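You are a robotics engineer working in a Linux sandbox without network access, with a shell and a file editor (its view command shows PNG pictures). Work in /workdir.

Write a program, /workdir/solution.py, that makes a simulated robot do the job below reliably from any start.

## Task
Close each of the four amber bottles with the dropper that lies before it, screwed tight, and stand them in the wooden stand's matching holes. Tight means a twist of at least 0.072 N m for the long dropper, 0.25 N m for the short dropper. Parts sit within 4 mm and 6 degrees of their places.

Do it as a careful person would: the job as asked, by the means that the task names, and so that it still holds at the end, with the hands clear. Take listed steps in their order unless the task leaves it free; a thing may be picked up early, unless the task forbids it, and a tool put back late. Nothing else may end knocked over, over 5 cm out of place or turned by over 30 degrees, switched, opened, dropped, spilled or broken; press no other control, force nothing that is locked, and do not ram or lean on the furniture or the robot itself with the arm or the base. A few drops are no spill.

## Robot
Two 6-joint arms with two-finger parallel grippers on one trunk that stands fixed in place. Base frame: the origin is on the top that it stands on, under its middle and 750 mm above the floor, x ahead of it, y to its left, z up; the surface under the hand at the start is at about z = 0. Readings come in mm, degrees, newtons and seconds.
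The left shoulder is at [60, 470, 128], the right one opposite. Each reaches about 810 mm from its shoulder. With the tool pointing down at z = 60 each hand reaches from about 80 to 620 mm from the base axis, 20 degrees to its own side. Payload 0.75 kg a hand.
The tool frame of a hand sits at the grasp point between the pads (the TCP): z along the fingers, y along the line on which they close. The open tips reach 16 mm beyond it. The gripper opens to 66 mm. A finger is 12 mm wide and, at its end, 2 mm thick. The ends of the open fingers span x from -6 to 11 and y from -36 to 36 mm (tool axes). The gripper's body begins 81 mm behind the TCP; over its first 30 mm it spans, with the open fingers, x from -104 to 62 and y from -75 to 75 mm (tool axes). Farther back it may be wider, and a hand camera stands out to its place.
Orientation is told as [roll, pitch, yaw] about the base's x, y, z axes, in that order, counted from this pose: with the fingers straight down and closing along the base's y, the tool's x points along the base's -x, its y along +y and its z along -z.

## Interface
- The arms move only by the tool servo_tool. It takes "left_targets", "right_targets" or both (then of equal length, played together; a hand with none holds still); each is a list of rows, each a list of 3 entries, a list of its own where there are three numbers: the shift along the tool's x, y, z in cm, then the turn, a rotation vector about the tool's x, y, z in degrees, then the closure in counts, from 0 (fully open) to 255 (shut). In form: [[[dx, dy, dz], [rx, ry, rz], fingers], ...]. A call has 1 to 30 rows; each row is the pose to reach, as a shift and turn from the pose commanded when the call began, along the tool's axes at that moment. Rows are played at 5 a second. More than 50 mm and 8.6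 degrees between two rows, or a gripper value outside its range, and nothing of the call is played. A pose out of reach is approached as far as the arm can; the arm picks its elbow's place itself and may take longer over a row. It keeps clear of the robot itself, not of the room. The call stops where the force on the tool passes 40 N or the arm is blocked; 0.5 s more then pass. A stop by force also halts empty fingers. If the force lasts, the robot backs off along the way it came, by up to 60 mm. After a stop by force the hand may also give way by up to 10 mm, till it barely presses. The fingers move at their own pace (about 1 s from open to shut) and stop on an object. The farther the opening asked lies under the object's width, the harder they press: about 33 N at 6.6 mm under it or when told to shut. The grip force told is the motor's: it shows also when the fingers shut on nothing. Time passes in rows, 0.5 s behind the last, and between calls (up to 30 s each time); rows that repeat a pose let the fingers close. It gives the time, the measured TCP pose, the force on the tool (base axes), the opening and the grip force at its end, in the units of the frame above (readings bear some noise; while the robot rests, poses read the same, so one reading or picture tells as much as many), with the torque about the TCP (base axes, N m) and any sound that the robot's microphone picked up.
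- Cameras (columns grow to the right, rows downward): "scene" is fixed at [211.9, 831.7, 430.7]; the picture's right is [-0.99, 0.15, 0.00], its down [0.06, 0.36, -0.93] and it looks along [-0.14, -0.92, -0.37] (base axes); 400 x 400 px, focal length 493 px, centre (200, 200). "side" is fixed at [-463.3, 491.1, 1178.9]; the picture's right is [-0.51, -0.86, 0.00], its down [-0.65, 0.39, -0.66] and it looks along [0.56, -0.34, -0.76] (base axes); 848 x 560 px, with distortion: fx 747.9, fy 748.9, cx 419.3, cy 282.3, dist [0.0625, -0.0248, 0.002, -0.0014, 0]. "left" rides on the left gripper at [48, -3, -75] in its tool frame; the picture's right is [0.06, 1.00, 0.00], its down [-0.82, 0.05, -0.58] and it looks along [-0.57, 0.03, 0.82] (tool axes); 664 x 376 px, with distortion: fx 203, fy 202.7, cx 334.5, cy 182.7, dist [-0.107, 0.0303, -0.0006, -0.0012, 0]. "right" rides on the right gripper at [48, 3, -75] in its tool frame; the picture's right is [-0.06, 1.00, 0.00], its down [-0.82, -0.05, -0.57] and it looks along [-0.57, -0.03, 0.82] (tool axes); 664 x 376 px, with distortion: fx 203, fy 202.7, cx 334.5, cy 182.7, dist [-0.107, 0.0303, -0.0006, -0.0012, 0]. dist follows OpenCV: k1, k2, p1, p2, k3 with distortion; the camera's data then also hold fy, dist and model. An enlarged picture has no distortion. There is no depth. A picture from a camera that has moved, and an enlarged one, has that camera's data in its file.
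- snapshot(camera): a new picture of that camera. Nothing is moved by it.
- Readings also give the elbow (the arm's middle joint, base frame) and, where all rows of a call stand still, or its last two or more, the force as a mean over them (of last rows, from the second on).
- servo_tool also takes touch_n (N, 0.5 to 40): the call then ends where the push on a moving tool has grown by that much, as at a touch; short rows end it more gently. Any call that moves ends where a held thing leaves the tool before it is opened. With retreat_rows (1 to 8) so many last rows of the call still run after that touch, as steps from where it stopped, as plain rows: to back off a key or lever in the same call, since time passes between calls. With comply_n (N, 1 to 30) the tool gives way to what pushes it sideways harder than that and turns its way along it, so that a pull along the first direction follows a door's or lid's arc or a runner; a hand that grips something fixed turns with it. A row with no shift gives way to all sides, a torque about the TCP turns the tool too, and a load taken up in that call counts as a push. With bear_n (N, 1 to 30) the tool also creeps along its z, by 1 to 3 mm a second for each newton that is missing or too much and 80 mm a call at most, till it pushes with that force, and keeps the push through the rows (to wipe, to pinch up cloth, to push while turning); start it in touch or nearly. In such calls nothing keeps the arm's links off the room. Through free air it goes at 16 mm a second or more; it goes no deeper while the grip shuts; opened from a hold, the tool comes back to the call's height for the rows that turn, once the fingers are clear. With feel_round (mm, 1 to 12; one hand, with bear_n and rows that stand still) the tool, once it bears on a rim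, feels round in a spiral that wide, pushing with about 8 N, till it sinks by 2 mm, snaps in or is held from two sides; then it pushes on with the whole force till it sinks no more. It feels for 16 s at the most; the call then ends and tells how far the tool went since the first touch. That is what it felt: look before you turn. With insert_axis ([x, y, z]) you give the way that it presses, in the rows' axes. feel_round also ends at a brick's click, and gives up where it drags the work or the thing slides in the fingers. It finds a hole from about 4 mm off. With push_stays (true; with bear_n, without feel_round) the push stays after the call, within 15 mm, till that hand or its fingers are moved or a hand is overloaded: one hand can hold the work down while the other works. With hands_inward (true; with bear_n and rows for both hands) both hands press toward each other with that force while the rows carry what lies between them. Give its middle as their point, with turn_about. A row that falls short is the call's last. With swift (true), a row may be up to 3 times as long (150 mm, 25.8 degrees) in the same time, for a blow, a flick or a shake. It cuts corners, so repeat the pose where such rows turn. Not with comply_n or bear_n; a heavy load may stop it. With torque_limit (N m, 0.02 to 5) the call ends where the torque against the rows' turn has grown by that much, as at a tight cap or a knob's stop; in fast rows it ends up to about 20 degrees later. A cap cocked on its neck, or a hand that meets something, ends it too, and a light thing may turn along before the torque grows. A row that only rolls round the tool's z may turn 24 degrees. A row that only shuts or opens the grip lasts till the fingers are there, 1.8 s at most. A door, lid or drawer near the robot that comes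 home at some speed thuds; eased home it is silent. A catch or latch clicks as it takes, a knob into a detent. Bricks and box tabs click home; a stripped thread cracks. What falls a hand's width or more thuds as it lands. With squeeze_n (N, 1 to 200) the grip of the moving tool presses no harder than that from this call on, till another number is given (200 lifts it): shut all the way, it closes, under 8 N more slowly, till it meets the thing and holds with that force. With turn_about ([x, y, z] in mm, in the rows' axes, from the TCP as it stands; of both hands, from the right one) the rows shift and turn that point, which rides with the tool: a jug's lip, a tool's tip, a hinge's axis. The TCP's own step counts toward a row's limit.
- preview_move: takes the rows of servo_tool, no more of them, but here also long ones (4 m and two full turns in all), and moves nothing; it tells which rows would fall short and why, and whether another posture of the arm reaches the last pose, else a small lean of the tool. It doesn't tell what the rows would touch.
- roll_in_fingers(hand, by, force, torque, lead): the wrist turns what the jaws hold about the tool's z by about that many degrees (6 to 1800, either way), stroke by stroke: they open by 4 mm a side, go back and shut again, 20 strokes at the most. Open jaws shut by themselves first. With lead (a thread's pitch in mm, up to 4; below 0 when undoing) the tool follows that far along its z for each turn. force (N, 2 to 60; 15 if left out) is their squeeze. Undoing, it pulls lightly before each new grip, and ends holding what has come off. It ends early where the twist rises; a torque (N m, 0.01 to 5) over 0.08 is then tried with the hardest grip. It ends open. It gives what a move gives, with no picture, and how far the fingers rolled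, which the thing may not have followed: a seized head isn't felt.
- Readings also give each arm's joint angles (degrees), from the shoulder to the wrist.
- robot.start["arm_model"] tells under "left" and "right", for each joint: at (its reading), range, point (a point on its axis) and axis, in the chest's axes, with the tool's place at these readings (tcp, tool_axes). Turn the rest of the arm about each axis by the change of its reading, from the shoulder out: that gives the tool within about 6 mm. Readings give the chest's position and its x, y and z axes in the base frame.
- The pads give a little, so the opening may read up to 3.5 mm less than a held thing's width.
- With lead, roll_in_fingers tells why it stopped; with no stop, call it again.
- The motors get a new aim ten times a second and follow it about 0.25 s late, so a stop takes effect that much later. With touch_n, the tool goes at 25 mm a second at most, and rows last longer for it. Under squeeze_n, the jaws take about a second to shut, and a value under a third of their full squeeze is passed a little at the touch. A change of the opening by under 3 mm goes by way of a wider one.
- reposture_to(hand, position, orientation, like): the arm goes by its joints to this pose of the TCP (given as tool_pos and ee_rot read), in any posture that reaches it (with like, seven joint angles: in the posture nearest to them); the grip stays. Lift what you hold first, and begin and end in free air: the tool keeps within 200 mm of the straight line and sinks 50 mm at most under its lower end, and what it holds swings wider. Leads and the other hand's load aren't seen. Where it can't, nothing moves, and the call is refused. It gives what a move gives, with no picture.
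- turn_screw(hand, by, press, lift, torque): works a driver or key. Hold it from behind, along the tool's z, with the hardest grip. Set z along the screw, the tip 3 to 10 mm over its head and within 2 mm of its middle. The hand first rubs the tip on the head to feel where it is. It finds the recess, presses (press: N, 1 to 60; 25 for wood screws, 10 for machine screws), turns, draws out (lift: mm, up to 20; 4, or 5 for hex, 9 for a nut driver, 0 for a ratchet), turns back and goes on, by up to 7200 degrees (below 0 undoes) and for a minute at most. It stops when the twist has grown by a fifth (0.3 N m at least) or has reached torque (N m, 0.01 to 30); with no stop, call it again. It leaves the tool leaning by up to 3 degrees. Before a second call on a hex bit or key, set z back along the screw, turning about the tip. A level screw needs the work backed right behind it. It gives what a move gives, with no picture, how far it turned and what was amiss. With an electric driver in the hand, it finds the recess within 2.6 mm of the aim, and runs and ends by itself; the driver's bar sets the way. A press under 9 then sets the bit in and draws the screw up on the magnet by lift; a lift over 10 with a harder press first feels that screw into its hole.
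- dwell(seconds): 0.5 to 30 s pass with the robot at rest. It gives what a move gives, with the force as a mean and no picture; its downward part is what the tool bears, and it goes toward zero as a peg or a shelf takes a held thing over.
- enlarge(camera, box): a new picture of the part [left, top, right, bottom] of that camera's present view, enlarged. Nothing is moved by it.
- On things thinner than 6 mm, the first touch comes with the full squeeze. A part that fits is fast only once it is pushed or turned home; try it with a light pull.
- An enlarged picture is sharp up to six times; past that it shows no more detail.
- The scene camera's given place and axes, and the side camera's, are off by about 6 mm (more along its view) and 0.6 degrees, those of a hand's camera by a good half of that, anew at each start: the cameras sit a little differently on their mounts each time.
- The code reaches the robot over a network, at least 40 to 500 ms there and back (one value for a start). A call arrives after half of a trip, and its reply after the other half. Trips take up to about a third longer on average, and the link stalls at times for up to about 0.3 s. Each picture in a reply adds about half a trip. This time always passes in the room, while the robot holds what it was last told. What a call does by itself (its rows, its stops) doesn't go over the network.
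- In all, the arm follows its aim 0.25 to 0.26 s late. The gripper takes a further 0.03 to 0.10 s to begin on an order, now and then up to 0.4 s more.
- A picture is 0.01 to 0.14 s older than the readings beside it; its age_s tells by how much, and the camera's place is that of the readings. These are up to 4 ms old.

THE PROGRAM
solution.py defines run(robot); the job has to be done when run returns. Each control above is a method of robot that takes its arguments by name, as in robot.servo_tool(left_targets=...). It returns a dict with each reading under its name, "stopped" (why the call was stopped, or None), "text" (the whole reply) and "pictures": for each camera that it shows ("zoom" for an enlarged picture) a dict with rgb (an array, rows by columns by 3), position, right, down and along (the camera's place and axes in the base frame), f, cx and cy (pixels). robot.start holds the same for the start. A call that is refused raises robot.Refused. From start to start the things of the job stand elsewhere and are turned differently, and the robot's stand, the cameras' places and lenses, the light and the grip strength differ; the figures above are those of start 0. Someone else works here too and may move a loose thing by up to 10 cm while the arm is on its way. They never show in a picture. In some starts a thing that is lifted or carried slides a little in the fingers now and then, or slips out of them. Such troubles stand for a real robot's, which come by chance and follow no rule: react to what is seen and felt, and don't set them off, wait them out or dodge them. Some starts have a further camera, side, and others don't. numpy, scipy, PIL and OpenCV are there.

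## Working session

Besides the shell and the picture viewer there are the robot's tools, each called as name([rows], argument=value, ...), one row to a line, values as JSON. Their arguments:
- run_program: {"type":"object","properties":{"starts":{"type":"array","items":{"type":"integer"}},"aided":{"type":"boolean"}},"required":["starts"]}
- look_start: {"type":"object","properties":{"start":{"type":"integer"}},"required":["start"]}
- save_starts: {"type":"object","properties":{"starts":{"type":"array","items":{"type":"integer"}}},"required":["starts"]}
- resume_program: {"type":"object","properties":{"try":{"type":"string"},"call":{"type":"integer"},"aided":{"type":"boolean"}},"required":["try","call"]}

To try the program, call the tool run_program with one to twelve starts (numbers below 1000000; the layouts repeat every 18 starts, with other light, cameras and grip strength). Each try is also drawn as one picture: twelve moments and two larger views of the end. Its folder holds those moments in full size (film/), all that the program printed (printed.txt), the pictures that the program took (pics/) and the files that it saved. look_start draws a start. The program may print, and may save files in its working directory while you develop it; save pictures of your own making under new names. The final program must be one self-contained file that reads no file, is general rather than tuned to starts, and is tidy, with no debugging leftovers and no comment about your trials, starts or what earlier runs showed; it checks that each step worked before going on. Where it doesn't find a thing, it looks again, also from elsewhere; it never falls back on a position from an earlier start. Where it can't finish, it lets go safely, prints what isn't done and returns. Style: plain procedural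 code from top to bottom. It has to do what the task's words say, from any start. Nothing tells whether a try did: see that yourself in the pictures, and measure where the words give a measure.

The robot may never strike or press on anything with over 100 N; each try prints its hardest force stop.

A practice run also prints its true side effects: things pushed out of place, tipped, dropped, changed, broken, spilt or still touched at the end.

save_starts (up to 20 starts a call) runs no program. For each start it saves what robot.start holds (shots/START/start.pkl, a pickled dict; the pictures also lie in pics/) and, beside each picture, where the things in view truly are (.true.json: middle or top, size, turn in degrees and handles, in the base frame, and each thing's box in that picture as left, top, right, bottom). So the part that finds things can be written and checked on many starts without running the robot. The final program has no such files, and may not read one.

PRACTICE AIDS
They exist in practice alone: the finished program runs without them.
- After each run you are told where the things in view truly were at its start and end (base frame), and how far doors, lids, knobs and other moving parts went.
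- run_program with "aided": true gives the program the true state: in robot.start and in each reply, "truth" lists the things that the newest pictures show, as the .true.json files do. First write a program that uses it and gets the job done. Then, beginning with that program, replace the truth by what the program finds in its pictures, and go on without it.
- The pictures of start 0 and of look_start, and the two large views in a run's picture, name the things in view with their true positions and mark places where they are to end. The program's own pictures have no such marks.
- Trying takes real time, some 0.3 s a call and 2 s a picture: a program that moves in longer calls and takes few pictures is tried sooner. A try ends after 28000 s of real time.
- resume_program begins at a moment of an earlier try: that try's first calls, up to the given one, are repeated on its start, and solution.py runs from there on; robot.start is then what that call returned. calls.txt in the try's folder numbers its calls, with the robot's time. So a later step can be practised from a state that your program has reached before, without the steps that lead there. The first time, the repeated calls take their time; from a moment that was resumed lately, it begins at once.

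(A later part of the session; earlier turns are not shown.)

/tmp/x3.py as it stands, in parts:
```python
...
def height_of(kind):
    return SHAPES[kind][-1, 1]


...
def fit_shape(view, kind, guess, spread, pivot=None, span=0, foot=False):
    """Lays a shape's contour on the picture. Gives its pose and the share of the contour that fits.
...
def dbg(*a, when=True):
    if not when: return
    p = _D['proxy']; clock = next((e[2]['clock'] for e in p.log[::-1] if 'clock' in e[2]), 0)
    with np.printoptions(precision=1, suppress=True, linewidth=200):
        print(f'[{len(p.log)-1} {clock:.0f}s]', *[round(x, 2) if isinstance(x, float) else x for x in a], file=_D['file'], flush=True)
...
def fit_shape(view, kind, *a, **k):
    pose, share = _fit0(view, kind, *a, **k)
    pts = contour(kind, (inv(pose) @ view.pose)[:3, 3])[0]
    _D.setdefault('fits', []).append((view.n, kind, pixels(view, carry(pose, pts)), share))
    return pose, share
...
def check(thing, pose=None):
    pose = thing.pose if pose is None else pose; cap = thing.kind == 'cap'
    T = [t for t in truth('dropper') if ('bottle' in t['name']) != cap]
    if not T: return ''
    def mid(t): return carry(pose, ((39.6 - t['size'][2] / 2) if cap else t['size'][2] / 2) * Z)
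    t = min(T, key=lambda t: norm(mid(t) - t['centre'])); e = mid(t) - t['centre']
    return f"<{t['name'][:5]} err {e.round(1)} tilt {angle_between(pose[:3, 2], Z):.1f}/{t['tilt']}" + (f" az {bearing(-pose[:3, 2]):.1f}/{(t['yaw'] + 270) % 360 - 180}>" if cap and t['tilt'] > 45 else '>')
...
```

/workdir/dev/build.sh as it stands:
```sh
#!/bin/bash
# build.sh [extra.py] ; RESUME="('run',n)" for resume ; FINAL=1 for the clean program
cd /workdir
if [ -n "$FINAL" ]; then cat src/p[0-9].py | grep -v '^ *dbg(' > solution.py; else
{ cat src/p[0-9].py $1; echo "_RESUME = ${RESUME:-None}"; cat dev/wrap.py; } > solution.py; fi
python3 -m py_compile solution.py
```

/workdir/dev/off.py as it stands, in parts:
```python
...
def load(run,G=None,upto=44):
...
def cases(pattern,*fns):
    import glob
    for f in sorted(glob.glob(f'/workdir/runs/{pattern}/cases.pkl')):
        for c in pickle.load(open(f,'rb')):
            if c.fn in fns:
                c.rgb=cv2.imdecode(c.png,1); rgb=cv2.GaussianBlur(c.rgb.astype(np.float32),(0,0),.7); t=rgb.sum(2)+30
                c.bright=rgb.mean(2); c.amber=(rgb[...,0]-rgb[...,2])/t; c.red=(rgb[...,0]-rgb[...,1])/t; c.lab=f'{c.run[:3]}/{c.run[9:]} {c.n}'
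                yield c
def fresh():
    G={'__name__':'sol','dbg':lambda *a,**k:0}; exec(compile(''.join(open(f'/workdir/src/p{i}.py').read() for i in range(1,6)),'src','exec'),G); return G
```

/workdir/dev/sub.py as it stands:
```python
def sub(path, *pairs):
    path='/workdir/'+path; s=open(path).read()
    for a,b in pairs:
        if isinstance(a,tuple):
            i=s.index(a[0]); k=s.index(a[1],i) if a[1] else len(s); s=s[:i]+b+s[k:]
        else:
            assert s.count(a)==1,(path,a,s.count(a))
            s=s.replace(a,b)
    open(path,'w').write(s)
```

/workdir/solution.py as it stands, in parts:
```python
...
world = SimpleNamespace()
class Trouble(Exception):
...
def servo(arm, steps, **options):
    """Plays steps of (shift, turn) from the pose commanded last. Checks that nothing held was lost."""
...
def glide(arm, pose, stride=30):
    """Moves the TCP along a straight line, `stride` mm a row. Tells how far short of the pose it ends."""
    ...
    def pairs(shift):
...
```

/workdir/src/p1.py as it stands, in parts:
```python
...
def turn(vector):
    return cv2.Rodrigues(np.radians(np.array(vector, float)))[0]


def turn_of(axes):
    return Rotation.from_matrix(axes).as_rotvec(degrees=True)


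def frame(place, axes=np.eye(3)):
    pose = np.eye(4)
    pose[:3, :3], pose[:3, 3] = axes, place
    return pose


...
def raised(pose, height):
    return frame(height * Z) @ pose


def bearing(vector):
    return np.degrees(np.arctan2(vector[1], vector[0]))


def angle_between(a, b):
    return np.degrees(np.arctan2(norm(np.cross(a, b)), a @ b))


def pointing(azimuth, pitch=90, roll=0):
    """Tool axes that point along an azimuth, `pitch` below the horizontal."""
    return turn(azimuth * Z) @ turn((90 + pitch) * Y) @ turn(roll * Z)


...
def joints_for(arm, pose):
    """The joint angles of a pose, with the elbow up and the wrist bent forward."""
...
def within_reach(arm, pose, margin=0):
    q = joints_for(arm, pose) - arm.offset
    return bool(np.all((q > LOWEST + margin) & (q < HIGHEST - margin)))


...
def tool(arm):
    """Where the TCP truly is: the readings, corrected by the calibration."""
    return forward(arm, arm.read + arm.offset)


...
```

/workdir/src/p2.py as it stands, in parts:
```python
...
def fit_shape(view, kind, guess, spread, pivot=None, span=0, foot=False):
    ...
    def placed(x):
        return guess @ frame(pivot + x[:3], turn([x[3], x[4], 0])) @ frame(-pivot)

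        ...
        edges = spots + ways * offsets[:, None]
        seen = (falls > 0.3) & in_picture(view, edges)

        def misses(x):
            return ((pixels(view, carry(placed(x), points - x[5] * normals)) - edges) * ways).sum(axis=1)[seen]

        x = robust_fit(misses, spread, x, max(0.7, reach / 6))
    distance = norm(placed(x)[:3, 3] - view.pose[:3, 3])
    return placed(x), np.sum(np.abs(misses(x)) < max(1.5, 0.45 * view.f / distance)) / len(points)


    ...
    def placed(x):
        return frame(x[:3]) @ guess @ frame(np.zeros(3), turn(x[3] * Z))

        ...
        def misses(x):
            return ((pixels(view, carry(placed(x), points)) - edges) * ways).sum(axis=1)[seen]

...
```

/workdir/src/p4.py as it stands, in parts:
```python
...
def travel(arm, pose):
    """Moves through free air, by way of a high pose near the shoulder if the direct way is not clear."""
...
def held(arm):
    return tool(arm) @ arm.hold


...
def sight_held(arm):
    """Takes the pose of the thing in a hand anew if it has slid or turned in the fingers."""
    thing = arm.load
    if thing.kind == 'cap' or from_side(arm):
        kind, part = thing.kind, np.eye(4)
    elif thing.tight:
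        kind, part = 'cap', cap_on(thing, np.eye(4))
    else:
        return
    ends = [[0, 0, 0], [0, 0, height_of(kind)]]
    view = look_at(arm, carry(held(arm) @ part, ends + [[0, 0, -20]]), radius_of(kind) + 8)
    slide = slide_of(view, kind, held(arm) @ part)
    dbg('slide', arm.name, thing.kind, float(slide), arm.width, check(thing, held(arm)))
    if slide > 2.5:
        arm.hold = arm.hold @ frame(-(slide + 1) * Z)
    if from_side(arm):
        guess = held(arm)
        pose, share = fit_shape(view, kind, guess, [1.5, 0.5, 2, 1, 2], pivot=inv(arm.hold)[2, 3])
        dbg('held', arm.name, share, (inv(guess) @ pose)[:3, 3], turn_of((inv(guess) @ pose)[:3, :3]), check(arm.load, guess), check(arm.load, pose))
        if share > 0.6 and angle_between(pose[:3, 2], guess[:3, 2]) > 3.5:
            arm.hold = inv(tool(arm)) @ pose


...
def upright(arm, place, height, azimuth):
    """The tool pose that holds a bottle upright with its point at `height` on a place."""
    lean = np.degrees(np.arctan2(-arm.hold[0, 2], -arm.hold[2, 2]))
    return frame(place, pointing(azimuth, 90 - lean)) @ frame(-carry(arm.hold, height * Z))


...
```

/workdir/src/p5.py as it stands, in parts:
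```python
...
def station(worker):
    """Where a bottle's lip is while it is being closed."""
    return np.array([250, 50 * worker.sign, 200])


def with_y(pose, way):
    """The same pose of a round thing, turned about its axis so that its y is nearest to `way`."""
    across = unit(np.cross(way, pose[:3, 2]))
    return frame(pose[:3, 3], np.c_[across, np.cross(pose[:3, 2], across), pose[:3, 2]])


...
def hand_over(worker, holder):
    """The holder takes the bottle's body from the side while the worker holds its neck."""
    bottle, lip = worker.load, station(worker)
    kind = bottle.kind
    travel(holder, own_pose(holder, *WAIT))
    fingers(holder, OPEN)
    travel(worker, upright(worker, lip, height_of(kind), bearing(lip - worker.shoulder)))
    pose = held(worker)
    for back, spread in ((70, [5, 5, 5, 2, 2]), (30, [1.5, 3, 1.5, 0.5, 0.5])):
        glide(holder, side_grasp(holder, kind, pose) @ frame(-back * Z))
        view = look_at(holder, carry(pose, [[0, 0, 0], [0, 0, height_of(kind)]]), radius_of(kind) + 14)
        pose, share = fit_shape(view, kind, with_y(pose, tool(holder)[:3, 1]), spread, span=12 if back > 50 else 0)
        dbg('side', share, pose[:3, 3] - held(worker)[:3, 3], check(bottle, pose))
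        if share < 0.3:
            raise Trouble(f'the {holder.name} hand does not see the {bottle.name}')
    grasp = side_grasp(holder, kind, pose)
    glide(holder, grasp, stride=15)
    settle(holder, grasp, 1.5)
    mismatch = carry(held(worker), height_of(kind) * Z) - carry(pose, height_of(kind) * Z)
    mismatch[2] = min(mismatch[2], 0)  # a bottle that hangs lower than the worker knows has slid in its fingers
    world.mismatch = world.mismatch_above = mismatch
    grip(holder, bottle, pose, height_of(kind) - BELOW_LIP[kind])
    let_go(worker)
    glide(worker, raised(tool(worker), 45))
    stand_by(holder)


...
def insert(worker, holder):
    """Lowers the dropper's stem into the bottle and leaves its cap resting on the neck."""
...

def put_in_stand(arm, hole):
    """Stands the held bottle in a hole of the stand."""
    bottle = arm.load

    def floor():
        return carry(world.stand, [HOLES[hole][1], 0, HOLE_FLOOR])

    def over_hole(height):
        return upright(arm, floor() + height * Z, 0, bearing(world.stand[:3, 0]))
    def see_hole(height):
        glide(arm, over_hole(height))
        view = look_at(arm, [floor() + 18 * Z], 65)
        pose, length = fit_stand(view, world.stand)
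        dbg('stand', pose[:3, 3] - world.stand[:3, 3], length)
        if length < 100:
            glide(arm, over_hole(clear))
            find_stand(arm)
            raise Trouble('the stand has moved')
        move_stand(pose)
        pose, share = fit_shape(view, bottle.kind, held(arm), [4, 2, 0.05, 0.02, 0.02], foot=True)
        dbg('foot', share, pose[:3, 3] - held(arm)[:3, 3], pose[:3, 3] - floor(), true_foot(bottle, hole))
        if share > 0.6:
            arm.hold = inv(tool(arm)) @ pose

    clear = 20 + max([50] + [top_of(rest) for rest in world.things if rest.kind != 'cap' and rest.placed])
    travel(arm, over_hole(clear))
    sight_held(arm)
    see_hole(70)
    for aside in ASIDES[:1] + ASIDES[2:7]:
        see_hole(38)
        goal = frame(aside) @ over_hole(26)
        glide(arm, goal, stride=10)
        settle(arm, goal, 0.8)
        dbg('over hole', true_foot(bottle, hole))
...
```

```bash
cd /workdir && sed -n 18,40p runs/012_start36/dbg.txt | cut -c1-220; python3 - <<'E'
import pickle,numpy as np
log=pickle.load(open('runs/012_start36/log.pkl','rb'))
for n in range(72,92):
    name,kw,r=log[n]
    T=[(t['name'][:5],t['centre'],t.get('tilt')) for t in r.get('truth') or [] if 'large' in t['name']]
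    print(n,name,round(r.get('clock',0),1),r.get('left_tool_pos'),r.get('left_gripper_width'),r.get('stopped'),T)
E
```

```text
[66 125s] inspect right cap [ 166.8 -107.1    7.4] [ 169.5 -104.2    9.1] 1.0 <short err [-1.5  2.2 -0.7] tilt 90.7/90 az -20.8/-21.0>
[70 130s] stand [ 347.2 -361.7    0.3] 89.98 659
[70 130s] ===== 0 large
[71 134s] pick left large 0 0 18.0
[75 140s] sight large 1.0 [-0.3 -0.3 -0.6] <large err [-2.7 -1.1 -0.8] tilt 0.8/0>
[79 146s] at grasp [-0.2  0.6  0. ] <large err [-2.7 -1.1 -0.8] tilt 0.8/0>
[80 147s] gripped left 16.6
[81 150s] STOP stopped in row 7 (left hand): the held thing left the tool; the commanded pose is now the measured one
[81 150s] TROUBLE the left hand lost the large bottle
[92 165s] slimmish 0.0
[92 165s] inspect left large [ 62.1 202.1  55. ] [ 62.5 202.3  55.7] 0.98 <large err [-2.5  0.3 -0.3] tilt 0.7/0>
[92 165s] pick left large 0 0 18.0
[96 171s] sight large 0.99 [-0.1 -0.7 -0.4] <large err [-2.5 -0.4 -0.6] tilt 0.7/0>
[100 177s] at grasp [-0.1  0.3  0.1] <large err [-2.5 -0.4 -0.6] tilt 0.7/0>
[101 178s] gripped left 16.2
[107 192s] side 0.66 [-2.   2.7  2.4] <large err [-3.6  1.   0.6] tilt 1.6/0>
[109 194s] side 0.7 [-1.4  2.8  3.2] <large err [-3.3  1.2  1.6] tilt 1.2/0>
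[112 199s] gripped right 38.3
[116 207s] pick left cap 0 0 18.0
[120 212s] sight cap 0.87 [1.7 1.4 0.9] <long  err [-1.2  0.3  0. ] tilt 84.8/85 az 6.9/10.0>
[122 216s] at grasp [-0.2 -0.6 -0.7] <long  err [-1.2  0.3  0. ] tilt 84.8/85 az 6.9/10.0>
[123 217s] gripped left 20.4
[126 220s] held right 0.63 [-3.  -0.2  2.5] [ 0.3  2.3 -0. ] <large err [-4.8  2.4  2.6] tilt 0.2/1> <large err [-4.2  1.7  5.1] tilt 2.3/1>
72 servo_tool 137.3 [62.1, 203.1, 199.0] 65.8 None [('large', [65.0, 204.0, 56.0], 0)]
73 servo_tool 138.4 [62.1, 203.0, 198.9] 65.8 None [('large', [65.0, 204.0, 56.0], 0)]
74 servo_tool 139.8 [58.7, 230.4, 163.2] 65.8 None [('large', [65.0, 204.0, 56.0], 0)]
75 enlarge 0 None None None [('large', [65.0, 204.0, 56.0], 0)]
76 servo_tool 141.7 [58.6, 230.6, 163.0] 38.1 None [('large', [65.0, 204.0, 56.0], 0)]
77 servo_tool 143.2 [60.0, 202.1, 139.9] 38.1 None [('large', [65.0, 204.0, 56.0], 0)]
78 servo_tool 144.8 [59.7, 199.6, 117.4] 38.1 None [('large', [65.0, 204.0, 56.0], 0)]
79 servo_tool 146.0 [60.6, 200.5, 116.7] 38.1 None [('large', [65.0, 204.0, 56.0], 0)]
80 servo_tool 147.4 [60.2, 201.0, 116.9] 16.6 None [('large', [65.0, 204.0, 56.0], 0)]
81 servo_tool 149.5 [59.6, 200.9, 200.6] 0.0 stopped in row 7 (left hand): the held thing left the tool; the commanded pose is now the measured one [('large', [65.0, 202.0, 56.0], 0)]
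82 servo_tool 151.2 [59.6, 200.8, 200.6] 0.0 None [('large', [65.0, 202.0, 56.0], 0)]
83 servo_tool 152.8 [59.4, 200.8, 200.6] 37.9 None [('large', [65.0, 202.0, 56.0], 0)]
84 servo_tool 155.4 [60.8, 201.4, 308.3] 37.9 None [('large', [65.0, 202.0, 56.0], 0)]
85 servo_tool 157.0 [60.8, 201.3, 308.5] 37.9 None [('large', [65.0, 202.0, 56.0], 0)]
86 servo_tool 158.1 [60.7, 201.2, 308.7] 37.9 None [('large', [65.0, 202.0, 56.0], 0)]
87 servo_tool 160.1 [60.8, 201.0, 308.8] 37.9 None [('large', [65.0, 202.0, 56.0], 0)]
88 servo_tool 161.5 [60.8, 200.9, 309.0] 37.9 None [('large', [65.0, 202.0, 56.0], 0)]
89 servo_tool 163.4 [90.0, 237.2, 214.2] 37.9 None [('large', [65.0, 202.0, 56.0], 0)]
90 enlarge 0 None None None [('large', [65.0, 202.0, 56.0], 0)]
91 servo_tool 165.1 [58.4, 227.7, 210.7] 37.9 None [('large', [65.0, 202.0, 56.0], 0)]
```

```bash
cd /workdir && cat > dev/v6.py <<'E'
import sys,time; sys.path.insert(0,'dev')
from off import *
G=fresh(); globals().update({k:G[k] for k in 'frame X Y Z turn inv carry fit_shape height_of turn_of norm with_y angle_between'.split()})
import collections
print(collections.Counter(c.fn for f in __import__('glob').glob('runs/014*/cases.pkl') for c in pickle.load(open(f,'rb'))))
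cs=list(cases('014*','stand','see_hole')); print(len(cs), vars(cs[0]).keys())
E
python3 dev/v6.py; cat dev/moves.py; grep -h '] foot' runs/014*/dbg.txt | awk '{print $4}' | sort -n | head -20 | tr '\n' ' '
```

```text
Counter({'line_up': 262, 'sight_cap': 199, 'sight': 178, 'stand': 106, '<genexpr>': 96, 'hand_over': 96, 'see_hole': 94, 'inspect': 86, 'sight_held': 53})
200 dict_keys(['run', 'n', 'fn', 'png', 'pose', 'f', 'centre', 'arm', 'mate', 'truth', 'guess', 'got', 'hole', 'rgb', 'bright', 'amber', 'red', 'lab'])
# moves.py RUN SOL : replays and stores each play() call's wanted and reached joints in runs/RUN/moves.pkl, plus cases.pkl
import sys,io,pickle,numpy as np,contextlib
src=open('/workdir/dev/grab.py').read()
hook='''
M=[]; p0=G['play']
def play(arm,path):
    q0,s0,n=arm.read.copy(),arm.side.copy(),len(p.log); fr=sys._getframe(2); who=fr.f_code.co_name+'/'+fr.f_back.f_code.co_name
    p0(arm,path); M.append(S(run=run,n=n,arm=arm.name,who=who,q0=q0,s0=s0,s1=arm.side.copy(),goal=path[-1]-arm.offset,q1=arm.read.copy(),rows=len(path),load=bool(arm.load),err=G['tool'](arm)[:3,3]-G['forward'](arm,path[-1])[:3,3]))
G['play']=play
try:
'''
exec(src.replace('\ntry:\n',hook)); pickle.dump(M,open(f'/workdir/runs/{run}/moves.pkl','wb'))
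0.66 0.75 0.86 0.91 0.94 0.95 0.95 0.96 0.96 0.96 0.96 0.96 0.97 0.99 0.99 0.99 1.0 1.0 1.0 1.0 
```

```bash
cd /workdir && cat > dev/v6.py <<'E'
import sys,time; sys.path.insert(0,'dev')
from off import *
G=fresh(); globals().update({k:G[k] for k in 'frame X Y Z turn inv carry fit_shape height_of turn_of norm with_y angle_between'.split()})
cs=[c for c in cases('014*','see_hole') if hasattr(c,'kind')] or list(cases('014*','stand','see_hole'))
print(len(cs),[k for k in vars(cs[0])], vars(cs[0].arm).keys(), cs[0].fn)
cs=[c for c in cases('014*','see_hole')]
print(vars(cs[0]).keys())
def rot(p,h,a): return p@frame(h*Z,turn(a*Y))@frame(-h*Z)
R=[]
for c in cs[::3]:
    kind=c.kind; h=height_of(kind)-5
    ref,sh0=fit_shape(c,kind,c.guess,[4,2,.05,.02,.02],foot=True)
    row=[kind=='large',(inv(c.guess)@ref)[0,3],sh0*100]
    for a in (0,-8,13):
        g=rot(c.guess,h,a)
        fits=[fit_shape(c,kind,rot(g,h,b),[1.5,2,.05,.02,2],pivot=h,foot=True) for b in (0,-5,5,-10,10,-15,15)]
        k=int(np.argmax([s-0.004*abs(b) for (p,s),b in zip(fits,(0,5,5,10,10,15,15))])); p,sh=fits[k]
        row+=[norm(p[:3,3]-ref[:3,3]),turn_of((inv(c.guess)@p)[:3,:3])[1],sh*100]
    R.append(row); print(c.lab,np.array(row))
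E
time python3 dev/v6.py
```

```text
94 ['run', 'n', 'fn', 'png', 'pose', 'f', 'centre', 'arm', 'mate', 'truth', 'kind', 'guess', 'got', 'first', 'rgb', 'bright', 'amber', 'red', 'lab'] dict_keys(['name', 'table_bright', 'table_amber', 'table_red', 'tool', 'held', 'kind', 'width']) see_hole
dict_keys(['run', 'n', 'fn', 'png', 'pose', 'f', 'centre', 'arm', 'mate', 'truth', 'kind', 'guess', 'got', 'first', 'rgb', 'bright', 'amber', 'red', 'lab'])
014/101 213 [  1.   -1.  100.    0.    0.5 100.   34.1 -18.    nan   0.1   0.9 100. ]
014/101 379 [  0.   -0.  100.    0.   -0.  100.   21.2 -23.    nan   0.8   4.8 100. ]
014/101 712 [  0.    0.2 100.    0.   -0.2 100.   20.4 -23.    nan   0.3   2.6 100. ]
014/30 210 [  1.    0.  100.    0.    0.1 100.   33.1 -18.    nan   0.1   0.5 100. ]
014/30 576 [  0.   -0.2 100.    0.    0.  100.   20.7 -23.    nan   0.3   2.8 100. ]
014/30 717 [  0.   -0.  100.    0.   -0.1 100.   20.5 -23.    nan   0.8   4.7  98.7]
014/36 356 [  0.   -0.4 100.    0.    0.4 100.   21.5 -23.    nan   0.3   3.1 100. ]
014/36 552 [  0.   -0.  100.    0.   -0.  100.   20.6 -23.    nan   0.3   2.8 100. ]
014/56 240 [  1.   -0.6  74.7   0.3   1.4  80.2  33.8 -18.    nan   0.2   1.1  79. ]
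014/56 430 [  0.    0.  100.    0.   -0.  100.   21.1 -23.    nan   0.3   2.9 100. ]
014/56 739 [  0.    0.3 100.    0.   -0.1 100.   20.2 -23.    nan   0.3   2.7  98.7]
014/59 212 [  1.    0.  100.   27.6 -15.    nan  24.  -13.    nan   0.1   0.5 100. ]
014/59 576 [  0.   -0.3  98.6   0.2  -1.4 100.   16.4 -18.    nan   0.   -0.4 100. ]
014/59 705 [  0.   -0.  100.    0.    0.1 100.   16.1 -18.    nan   0.3   2.6  98.7]
014/62 421 [  0.    3.2  98.6   0.1  -1.7  98.6  18.  -23.    nan   0.1  -0.5  98.6]
014/62 574 [  0.    0.  100.    0.    0.1 100.   20.5 -23.    nan   0.1   1.2 100. ]
014/64 218 [  1.   -1.4 100.   29.1 -15.    nan  34.6 -18.    nan   0.    0.9 100. ]
014/64 428 [  0.    0.1 100.    0.    0.1 100.   21.1 -23.    nan   0.8   4.4  98.6]
014/64 756 [  0.    0.7 100.    0.   -0.4 100.   19.9 -23.    nan   0.3   2.2  98.6]
014/69 241 [  1.    0.  100.    0.    0.1 100.   33.1 -18.    nan   0.1   0.5 100. ]
014/69 714 [  0.    0.6 100.    0.   -0.3 100.   20.  -23.    nan   0.4   2.6  98.7]
014/70 211 [  1.   -0.1 100.    0.    0.1 100.   33.2 -18.    nan   0.1   0.5 100. ]
014/70 516 [  0.    0.3 100.    0.   -0.1 100.   20.3 -23.    nan   0.1   1.  100. ]
014/70 668 [  0.   -0.  100.    0.    0.  100.   20.5 -23.    nan   0.3   3.  100. ]
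014/72 381 [  0.    2.4 100.    0.   -1.4 100.   18.8 -23.    nan   0.5   1.2 100. ]
014/72 605 [  0.   -0.  100.    0.   -0.1 100.   16.2 -18.    nan   0.    0.9 100. ]
014/84 208 [  1.   -0.8  93.7   0.    0.4  93.7  34.  -18.    nan   0.1   0.7  94.9]
014/84 395 [  0.    0.  100.    0.   -0.1 100.   21.1 -23.    nan   0.1   1.  100. ]
014/84 712 [  0.    0.3  94.7   0.   -0.3  94.6  20.2 -23.    nan   0.3   2.4  93.2]
014/91 207 [  1.    0.   96.2   0.    0.1  96.2  33.2 -18.    nan   0.1   0.5  96.2]
014/91 559 [  0.   -0.7 100.    0.    0.5 100.   21.2 -23.    nan   0.2   3.3 100. ]
014/91 728 [  0.   -0.1 100.    0.    0.2 100.   20.6 -23.    nan   0.8   4.7 100. ]src:456: RuntimeWarning: invalid value encountered in scalar divide

real	1m56.138s
user	1m54.665s
sys	0m1.348s
```

```bash
cd /workdir && python3 - <<'E'
import sys; sys.path.insert(0,'dev')
from sub import sub
sub('src/p2.py',("    return placed(x), np.sum(np.abs(misses(x)) < max(1.5, 0.45 * view.f / distance)) / len(points)",
"    return placed(x), np.sum(np.abs(misses(x)) < max(1.5, 0.45 * view.f / distance)) / max(len(points), 50)"))
E
sed -i 's/for a in (0,-8,13):/for a in (0,-8,8):/; s/\[1.5,2,.05,.02,2\]/[1,2,.05,.02,4]/; s/(0,-5,5,-10,10,-15,15)/(0,-4,4,-8,8,-12,12)/; s/(0,5,5,10,10,15,15)/(0,4,4,8,8,12,12)/' dev/v6.py; time python3 dev/v6.py
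```

```text
94 ['run', 'n', 'fn', 'png', 'pose', 'f', 'centre', 'arm', 'mate', 'truth', 'kind', 'guess', 'got', 'first', 'rgb', 'bright', 'amber', 'red', 'lab'] dict_keys(['name', 'table_bright', 'table_amber', 'table_red', 'tool', 'held', 'kind', 'width']) see_hole
dict_keys(['run', 'n', 'fn', 'png', 'pose', 'f', 'centre', 'arm', 'mate', 'truth', 'kind', 'guess', 'got', 'first', 'rgb', 'bright', 'amber', 'red', 'lab'])
014/101 213 [  1.   -1.  100.    0.1   0.5 100.    0.    0.4 100.    0.1   0.6 100. ]
014/101 379 [  0.   -0.  100.    0.    0.  100.    0.1  -0.6 100.    0.1   0.5 100. ]
014/101 712 [  0.    0.2 100.    0.   -0.3 100.    0.1  -0.9 100.    0.1   0.2 100. ]
014/30 210 [  1.    0.  100.    0.    0.  100.    0.   -0.1 100.    0.    0.1 100. ]
014/30 576 [  0.   -0.2 100.    0.    0.1 100.    0.1  -0.5 100.    0.    0.6 100. ]
014/30 717 [  0.   -0.  100.    0.   -0.1 100.    0.1  -0.7 100.    0.1   0.4 100. ]
014/36 356 [  0.   -0.4 100.    0.    0.5 100.    0.    0.2 100.    0.1   1.  100. ]
014/36 552 [  0.   -0.  100.    0.   -0.  100.    0.1  -0.6 100.    0.1   0.5 100. ]
014/56 240 [ 1.  -0.6 74.7  0.2  0.6 76.5  0.1  0.3 72.8  0.2  0.6 76.5]
014/56 430 [  0.    0.  100.    0.   -0.  100.    0.1  -0.6 100.    0.1   0.5 100. ]
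014/56 739 [  0.    0.3 100.    0.   -0.3 100.    0.1  -0.9 100.    0.1   0.2 100. ]
014/59 212 [  1.    0.  100.    0.    0.1 100.    0.   -0.  100.    0.    0.1 100. ]
014/59 576 [ 0.  -0.3 98.6  0.   0.1 98.6  0.1 -0.2 98.6  0.   0.6 97.3]
014/59 705 [  0.   -0.  100.    0.    0.1 100.    0.1  -0.4 100.    0.1   0.5 100. ]
014/62 421 [ 0.   3.2 98.6  0.2 -3.1 97.2  0.2 -3.7 97.2  0.2 -2.6 98.6]
014/62 574 [  0.    0.  100.    0.    0.1 100.    0.1  -0.6 100.    0.1   0.6 100. ]
014/64 218 [  1.   -1.4 100.    0.    0.7 100.    0.    0.6 100.    0.    0.7 100. ]
014/64 428 [  0.    0.1 100.    0.    0.  100.    0.1  -0.5  98.6   0.1   0.5 100. ]
014/64 756 [  0.    0.7 100.    0.   -0.6 100.    0.1  -1.2 100.    0.1  -0.2 100. ]
014/69 241 [  1.    0.  100.    0.    0.  100.    0.   -0.1 100.    0.    0.1 100. ]
014/69 714 [  0.    0.6 100.    0.   -0.5 100.    0.1  -1.1 100.    0.1  -0.  100. ]
014/70 211 [  1.   -0.1 100.    0.    0.1 100.    0.   -0.1 100.    0.    0.1 100. ]
014/70 516 [  0.    0.3 100.    0.   -0.3 100.    0.1  -0.8 100.    0.1   0.3 100. ]
014/70 668 [  0.   -0.  100.    0.    0.  100.    0.1  -0.6 100.    0.1   0.5 100. ]
014/72 381 [  0.    2.4 100.    0.1  -2.2 100.    0.1  -2.7 100.    0.1  -1.7 100. ]
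014/72 605 [  0.   -0.  100.    0.   -0.  100.    0.1  -0.6 100.    0.    0.4 100. ]
014/84 208 [ 1.  -0.8 93.7  0.   0.4 93.7  0.   0.4 93.7  0.   0.5 93.7]
014/84 395 [  0.    0.  100.    0.   -0.1 100.    0.1  -0.7 100.    0.1   0.4 100. ]
014/84 712 [ 0.   0.3 94.7  0.  -0.4 94.6  0.1 -1.  94.6  0.1  0.1 94.7]
014/91 207 [ 1.   0.  96.2  0.   0.  96.2  0.  -0.  96.2  0.1  0.2 96.2]
014/91 559 [  0.   -0.7 100.    0.    0.7 100.    0.    0.4 100.    0.1   1.2 100. ]
014/91 728 [  0.   -0.1 100.    0.    0.2 100.    0.1  -0.4 100.    0.1   0.7 100. ]
real	1m32.668s
user	1m31.713s
sys	0m0.979s
```

```bash
cd /workdir && python3 - <<'E'
import sys; sys.path.insert(0,'dev')
from sub import sub
sub('src/p5.py',
("    travel(worker, upright(worker, lip, height_of(kind), bearing(lip - worker.shoulder)))\n",
 "    travel(worker, upright(worker, lip, height_of(kind), 0))\n"),
("    for back, spread in ((70, [5, 5, 5, 2, 2]), (30, [1.5, 3, 1.5, 0.5, 0.5])):\n",
 "    for back, span, spread in ((70, 12, [0.05, 5, 5, 5, 0.02]), (30, 0, [0.05, 3, 1.5, 1, 0.02])):\n"),
("with_y(pose, tool(holder)[:3, 1]), spread, span=12 if back > 50 else 0)\n",
 "with_y(pose, tool(holder)[:3, 1]), spread, height_of(kind) - 6, span)\n"),
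(("        pose, share = fit_shape(view, bottle.kind, held(arm), [4, 2","\n    clear = 20"),
"""        sight_foot(arm, view)
"""),
("def put_in_stand(arm, hole):",
'''def sight_foot(arm, view):
    """Takes the pose of a bottle that hangs over the stand anew, since it may have swung round its collar."""
    kind, fits = arm.load.kind, []
    pivot = height_of(kind) - 5
    for angle in range(-12, 13, 4):
        guess = held(arm) @ frame(pivot * Z, turn(angle * Y)) @ frame(-pivot * Z)
        pose, share = fit_shape(view, kind, guess, [1, 2, 0.05, 0.02, 4], pivot, foot=True)
        fits.append((share - 0.004 * abs(angle), pose))
    share, pose = max(fits, key=lambda fit: fit[0])
    dbg('foot', share, pose[:3, 3] - held(arm)[:3, 3], turn_of((inv(held(arm)) @ pose)[:3, :3]), check(arm.load, pose))
    if share > 0.6:
        arm.hold = inv(tool(arm)) @ pose


def put_in_stand(arm, hole):'''),
)
sub('src/p4.py',
("    if slide > 2.5:","    if slide > 3.2:"),
("[1.5, 0.5, 2, 1, 2], pivot=inv","[0.5, 0.5, 2, 0.3, 5], pivot=inv"),
("if share > 0.6 and angle_between(pose[:3, 2], guess[:3, 2]) > 3.5:","if share > 0.45 and angle_between(pose[:3, 2], guess[:3, 2]) > 5.5:"),
)
E
sed -n '/^def put_in_stand/,/^    clear/p' src/p5.py; cat > dev/v7.py <<'E'
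import sys; sys.path.insert(0,'dev')
from off import *
G=fresh(); globals().update(G)
from types import SimpleNamespace as S
for sign in (1,-1):
    arm=S(sign=sign,shoulder=np.array([60,470*sign,128.]),offset=np.zeros(6))
    for lean in (-15,-10,0,10,20,30,40):
        arm.hold=inv(frame([0,0,0],pointing(0,90-lean))@frame(-10*Z))@frame([0,0,-50])
        p=upright(arm,station(arm),56.5,0); print(sign,lean,joints_for(arm,p),within_reach(arm,p,5),within_reach(arm,raised(p,45),5))
E
python3 dev/v7.py
```

```text
def put_in_stand(arm, hole):
    """Stands the held bottle in a hole of the stand."""
    bottle = arm.load

    def floor():
        return carry(world.stand, [HOLES[hole][1], 0, HOLE_FLOOR])

    def over_hole(height):
        return upright(arm, floor() + height * Z, 0, bearing(world.stand[:3, 0]))

    def see_hole(height):
        glide(arm, over_hole(height))
        view = look_at(arm, [floor() + 18 * Z], 65)
        pose, length = fit_stand(view, world.stand)
        dbg('stand', pose[:3, 3] - world.stand[:3, 3], length)
        if length < 100:
            glide(arm, over_hole(clear))
            find_stand(arm)
            raise Trouble('the stand has moved')
        move_stand(pose)
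        sight_foot(arm, view)

    clear = 20 + max([50] + [top_of(rest) for rest in world.things if rest.kind != 'cap' and rest.placed])
1 -15 [-59.8  37.7  47.4 -13.2 102.3 -61.8] True True
1 -10 [-61.7  35.6  50.   -8.9  99.1 -62.7] True True
1 0 [-65.7  31.8  55.2   0.   92.9 -65.7] True True
1 10 [-69.9  28.8  60.5   9.4  87.3 -70.1] True True
1 20 [-74.3  26.5  65.6  19.4  82.7 -75.9] True True
1 30 [-78.5  25.2  70.5  29.9  79.3 -82.9] True True
1 40 [-82.5  24.8  75.2  40.7  77.6 -90.7] True True
-1 -15 [ 59.8  37.7  47.4  13.2 102.3  61.8] True True
-1 -10 [61.7 35.6 50.   8.9 99.1 62.7] True True
-1 0 [65.7 31.8 55.2 -0.  92.9 65.7] True True
-1 10 [69.9 28.8 60.5 -9.4 87.3 70.1] True True
-1 20 [ 74.3  26.5  65.6 -19.4  82.7  75.9] True True
-1 30 [ 78.5  25.2  70.5 -29.9  79.3  82.9] True True
-1 40 [ 82.5  24.8  75.2 -40.7  77.6  90.7] True True
```

```bash
cd /workdir && cat > dev/moved.py <<'E'
import pickle,glob,sys,numpy as np
for f in sorted(glob.glob(f'/workdir/runs/{sys.argv[1]}*/log.pkl')):
    log=pickle.load(open(f,'rb')); seen={}
    for n,(name,kw,r) in enumerate(log):
        for t in r.get('truth') or []:
            key=(t['name'],t.get('size',[0,0,0])[2]); near=seen.setdefault(key,[]); c=np.array(t.get('centre',t.get('top',[0,0,0])))
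            if all(np.linalg.norm(c-k)>6 for k,_ in near): near.append((c,n))
    out=[]
    for key,near in seen.items():
        early=[(c.tolist(),n) for c,n in near if n<72]
        most=2 if key[0].startswith('squat') else 3 if key[0].startswith('short') else 1
        if len(early)>most or ('dropper' not in key[0] and len(near)>most): out.append((key[0],early if 'dropper' in key[0] else [(c.tolist(),n) for c,n in near][:4]))
    print(f[14:-8],out)
E
python3 dev/moved.py '01[24]' | cut -c1-400
```

```text
012_start21 []
012_start24 []
012_start27 []
012_start29 []
012_start30 []
012_start32 []
012_start35 []
012_start36 [('wooden bottle stand', [([350.0, -360.0, 12.0], 0), ([351.0, -354.0, 12.0], 245), ([352.0, -348.0, 12.0], 278), ([353.0, -342.0, 12.0], 296)])]
012_start37 []
012_start40 [('wooden bottle stand', [([350.0, -360.0, 12.0], 2), ([357.0, -359.0, 12.0], 590)])]
012_start43 []
012_start49 []
014_start101 []
014_start30 []
014_start36 []
014_start56 []
014_start59 []
014_start62 []
014_start64 []
014_start69 []
014_start70 []
014_start72 []
014_start84 []
014_start91 []
```

```bash
cd /workdir
cat > dev/x3.py <<'E'


# ---- fault injection (development only)
import os as _o
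_S = int(_o.getcwd().split('start')[-1]) if 'start' in _o.getcwd() else -1
_FAULTS = {114: [('move', 1, 0, (60, 30)), ('move', 3, 1, (-20, 70)), ('drop', 0, 1, 30)],
           115: [('move', 0, 1, (30, -60)), ('move', 2, 0, (-15, 22)), ('drop', 3, 0, 30)],
           117: [('stand', (-40, 60)), ('drop', 1, 1, 90), ('drop', 2, 0, 60)],
           121: [('drop', 1, 0, 30), ('drop', 2, 1, 30), ('move', 3, 0, (70, -40))],
           124: [('drop', 1, 0, 15), ('move', 0, 0, (50, 50)), ('drop', 3, 1, 120)],
           125: [('stand', (12, -25)), ('tight', 1, 0, 30), ('move', 2, 1, (25, 10))]}.get(_S, [])
_round0, _grip0 = look_round, grip
def look_round():
    _round0()
    for f in _FAULTS:
        if f[0] == 'stand': world.stand = frame([*f[1], 0]) @ world.stand
    return True
_step0 = next_step
def next_step(bottle, dropper, hole):
    for f in list(_FAULTS):
        if f[0] == 'move' and f[1] == hole:
            t = world.pairs[f[1]][f[2]]; t.pose = frame([*f[3], 0]) @ t.pose; _FAULTS.remove(f); dbg('FAULT', f)
    return _step0(bottle, dropper, hole)
def grip(arm, thing, pose, height):
    was = thing.on_table
    _grip0(arm, thing, pose, height)
    for f in list(_FAULTS):
        if f[0] in ('drop', 'tight') and was and thing is world.pairs[f[1]][f[2]] and (f[0] == 'drop' or thing.tight):
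            _FAULTS.remove(f); dbg('FAULT', f)
            glide(arm, raised(tool(arm), f[3]), stride=20)
            world.robot.servo_tool(**{arm.name + '_targets': [[[0, 0, 0], [0, 0, 0], 150]] * 3})
            servo(arm, np.zeros((8, 2, 3)))
E
dev/build.sh dev/x3.py && cp solution.py dev/sol_015.py
```

```text
(no output)
```

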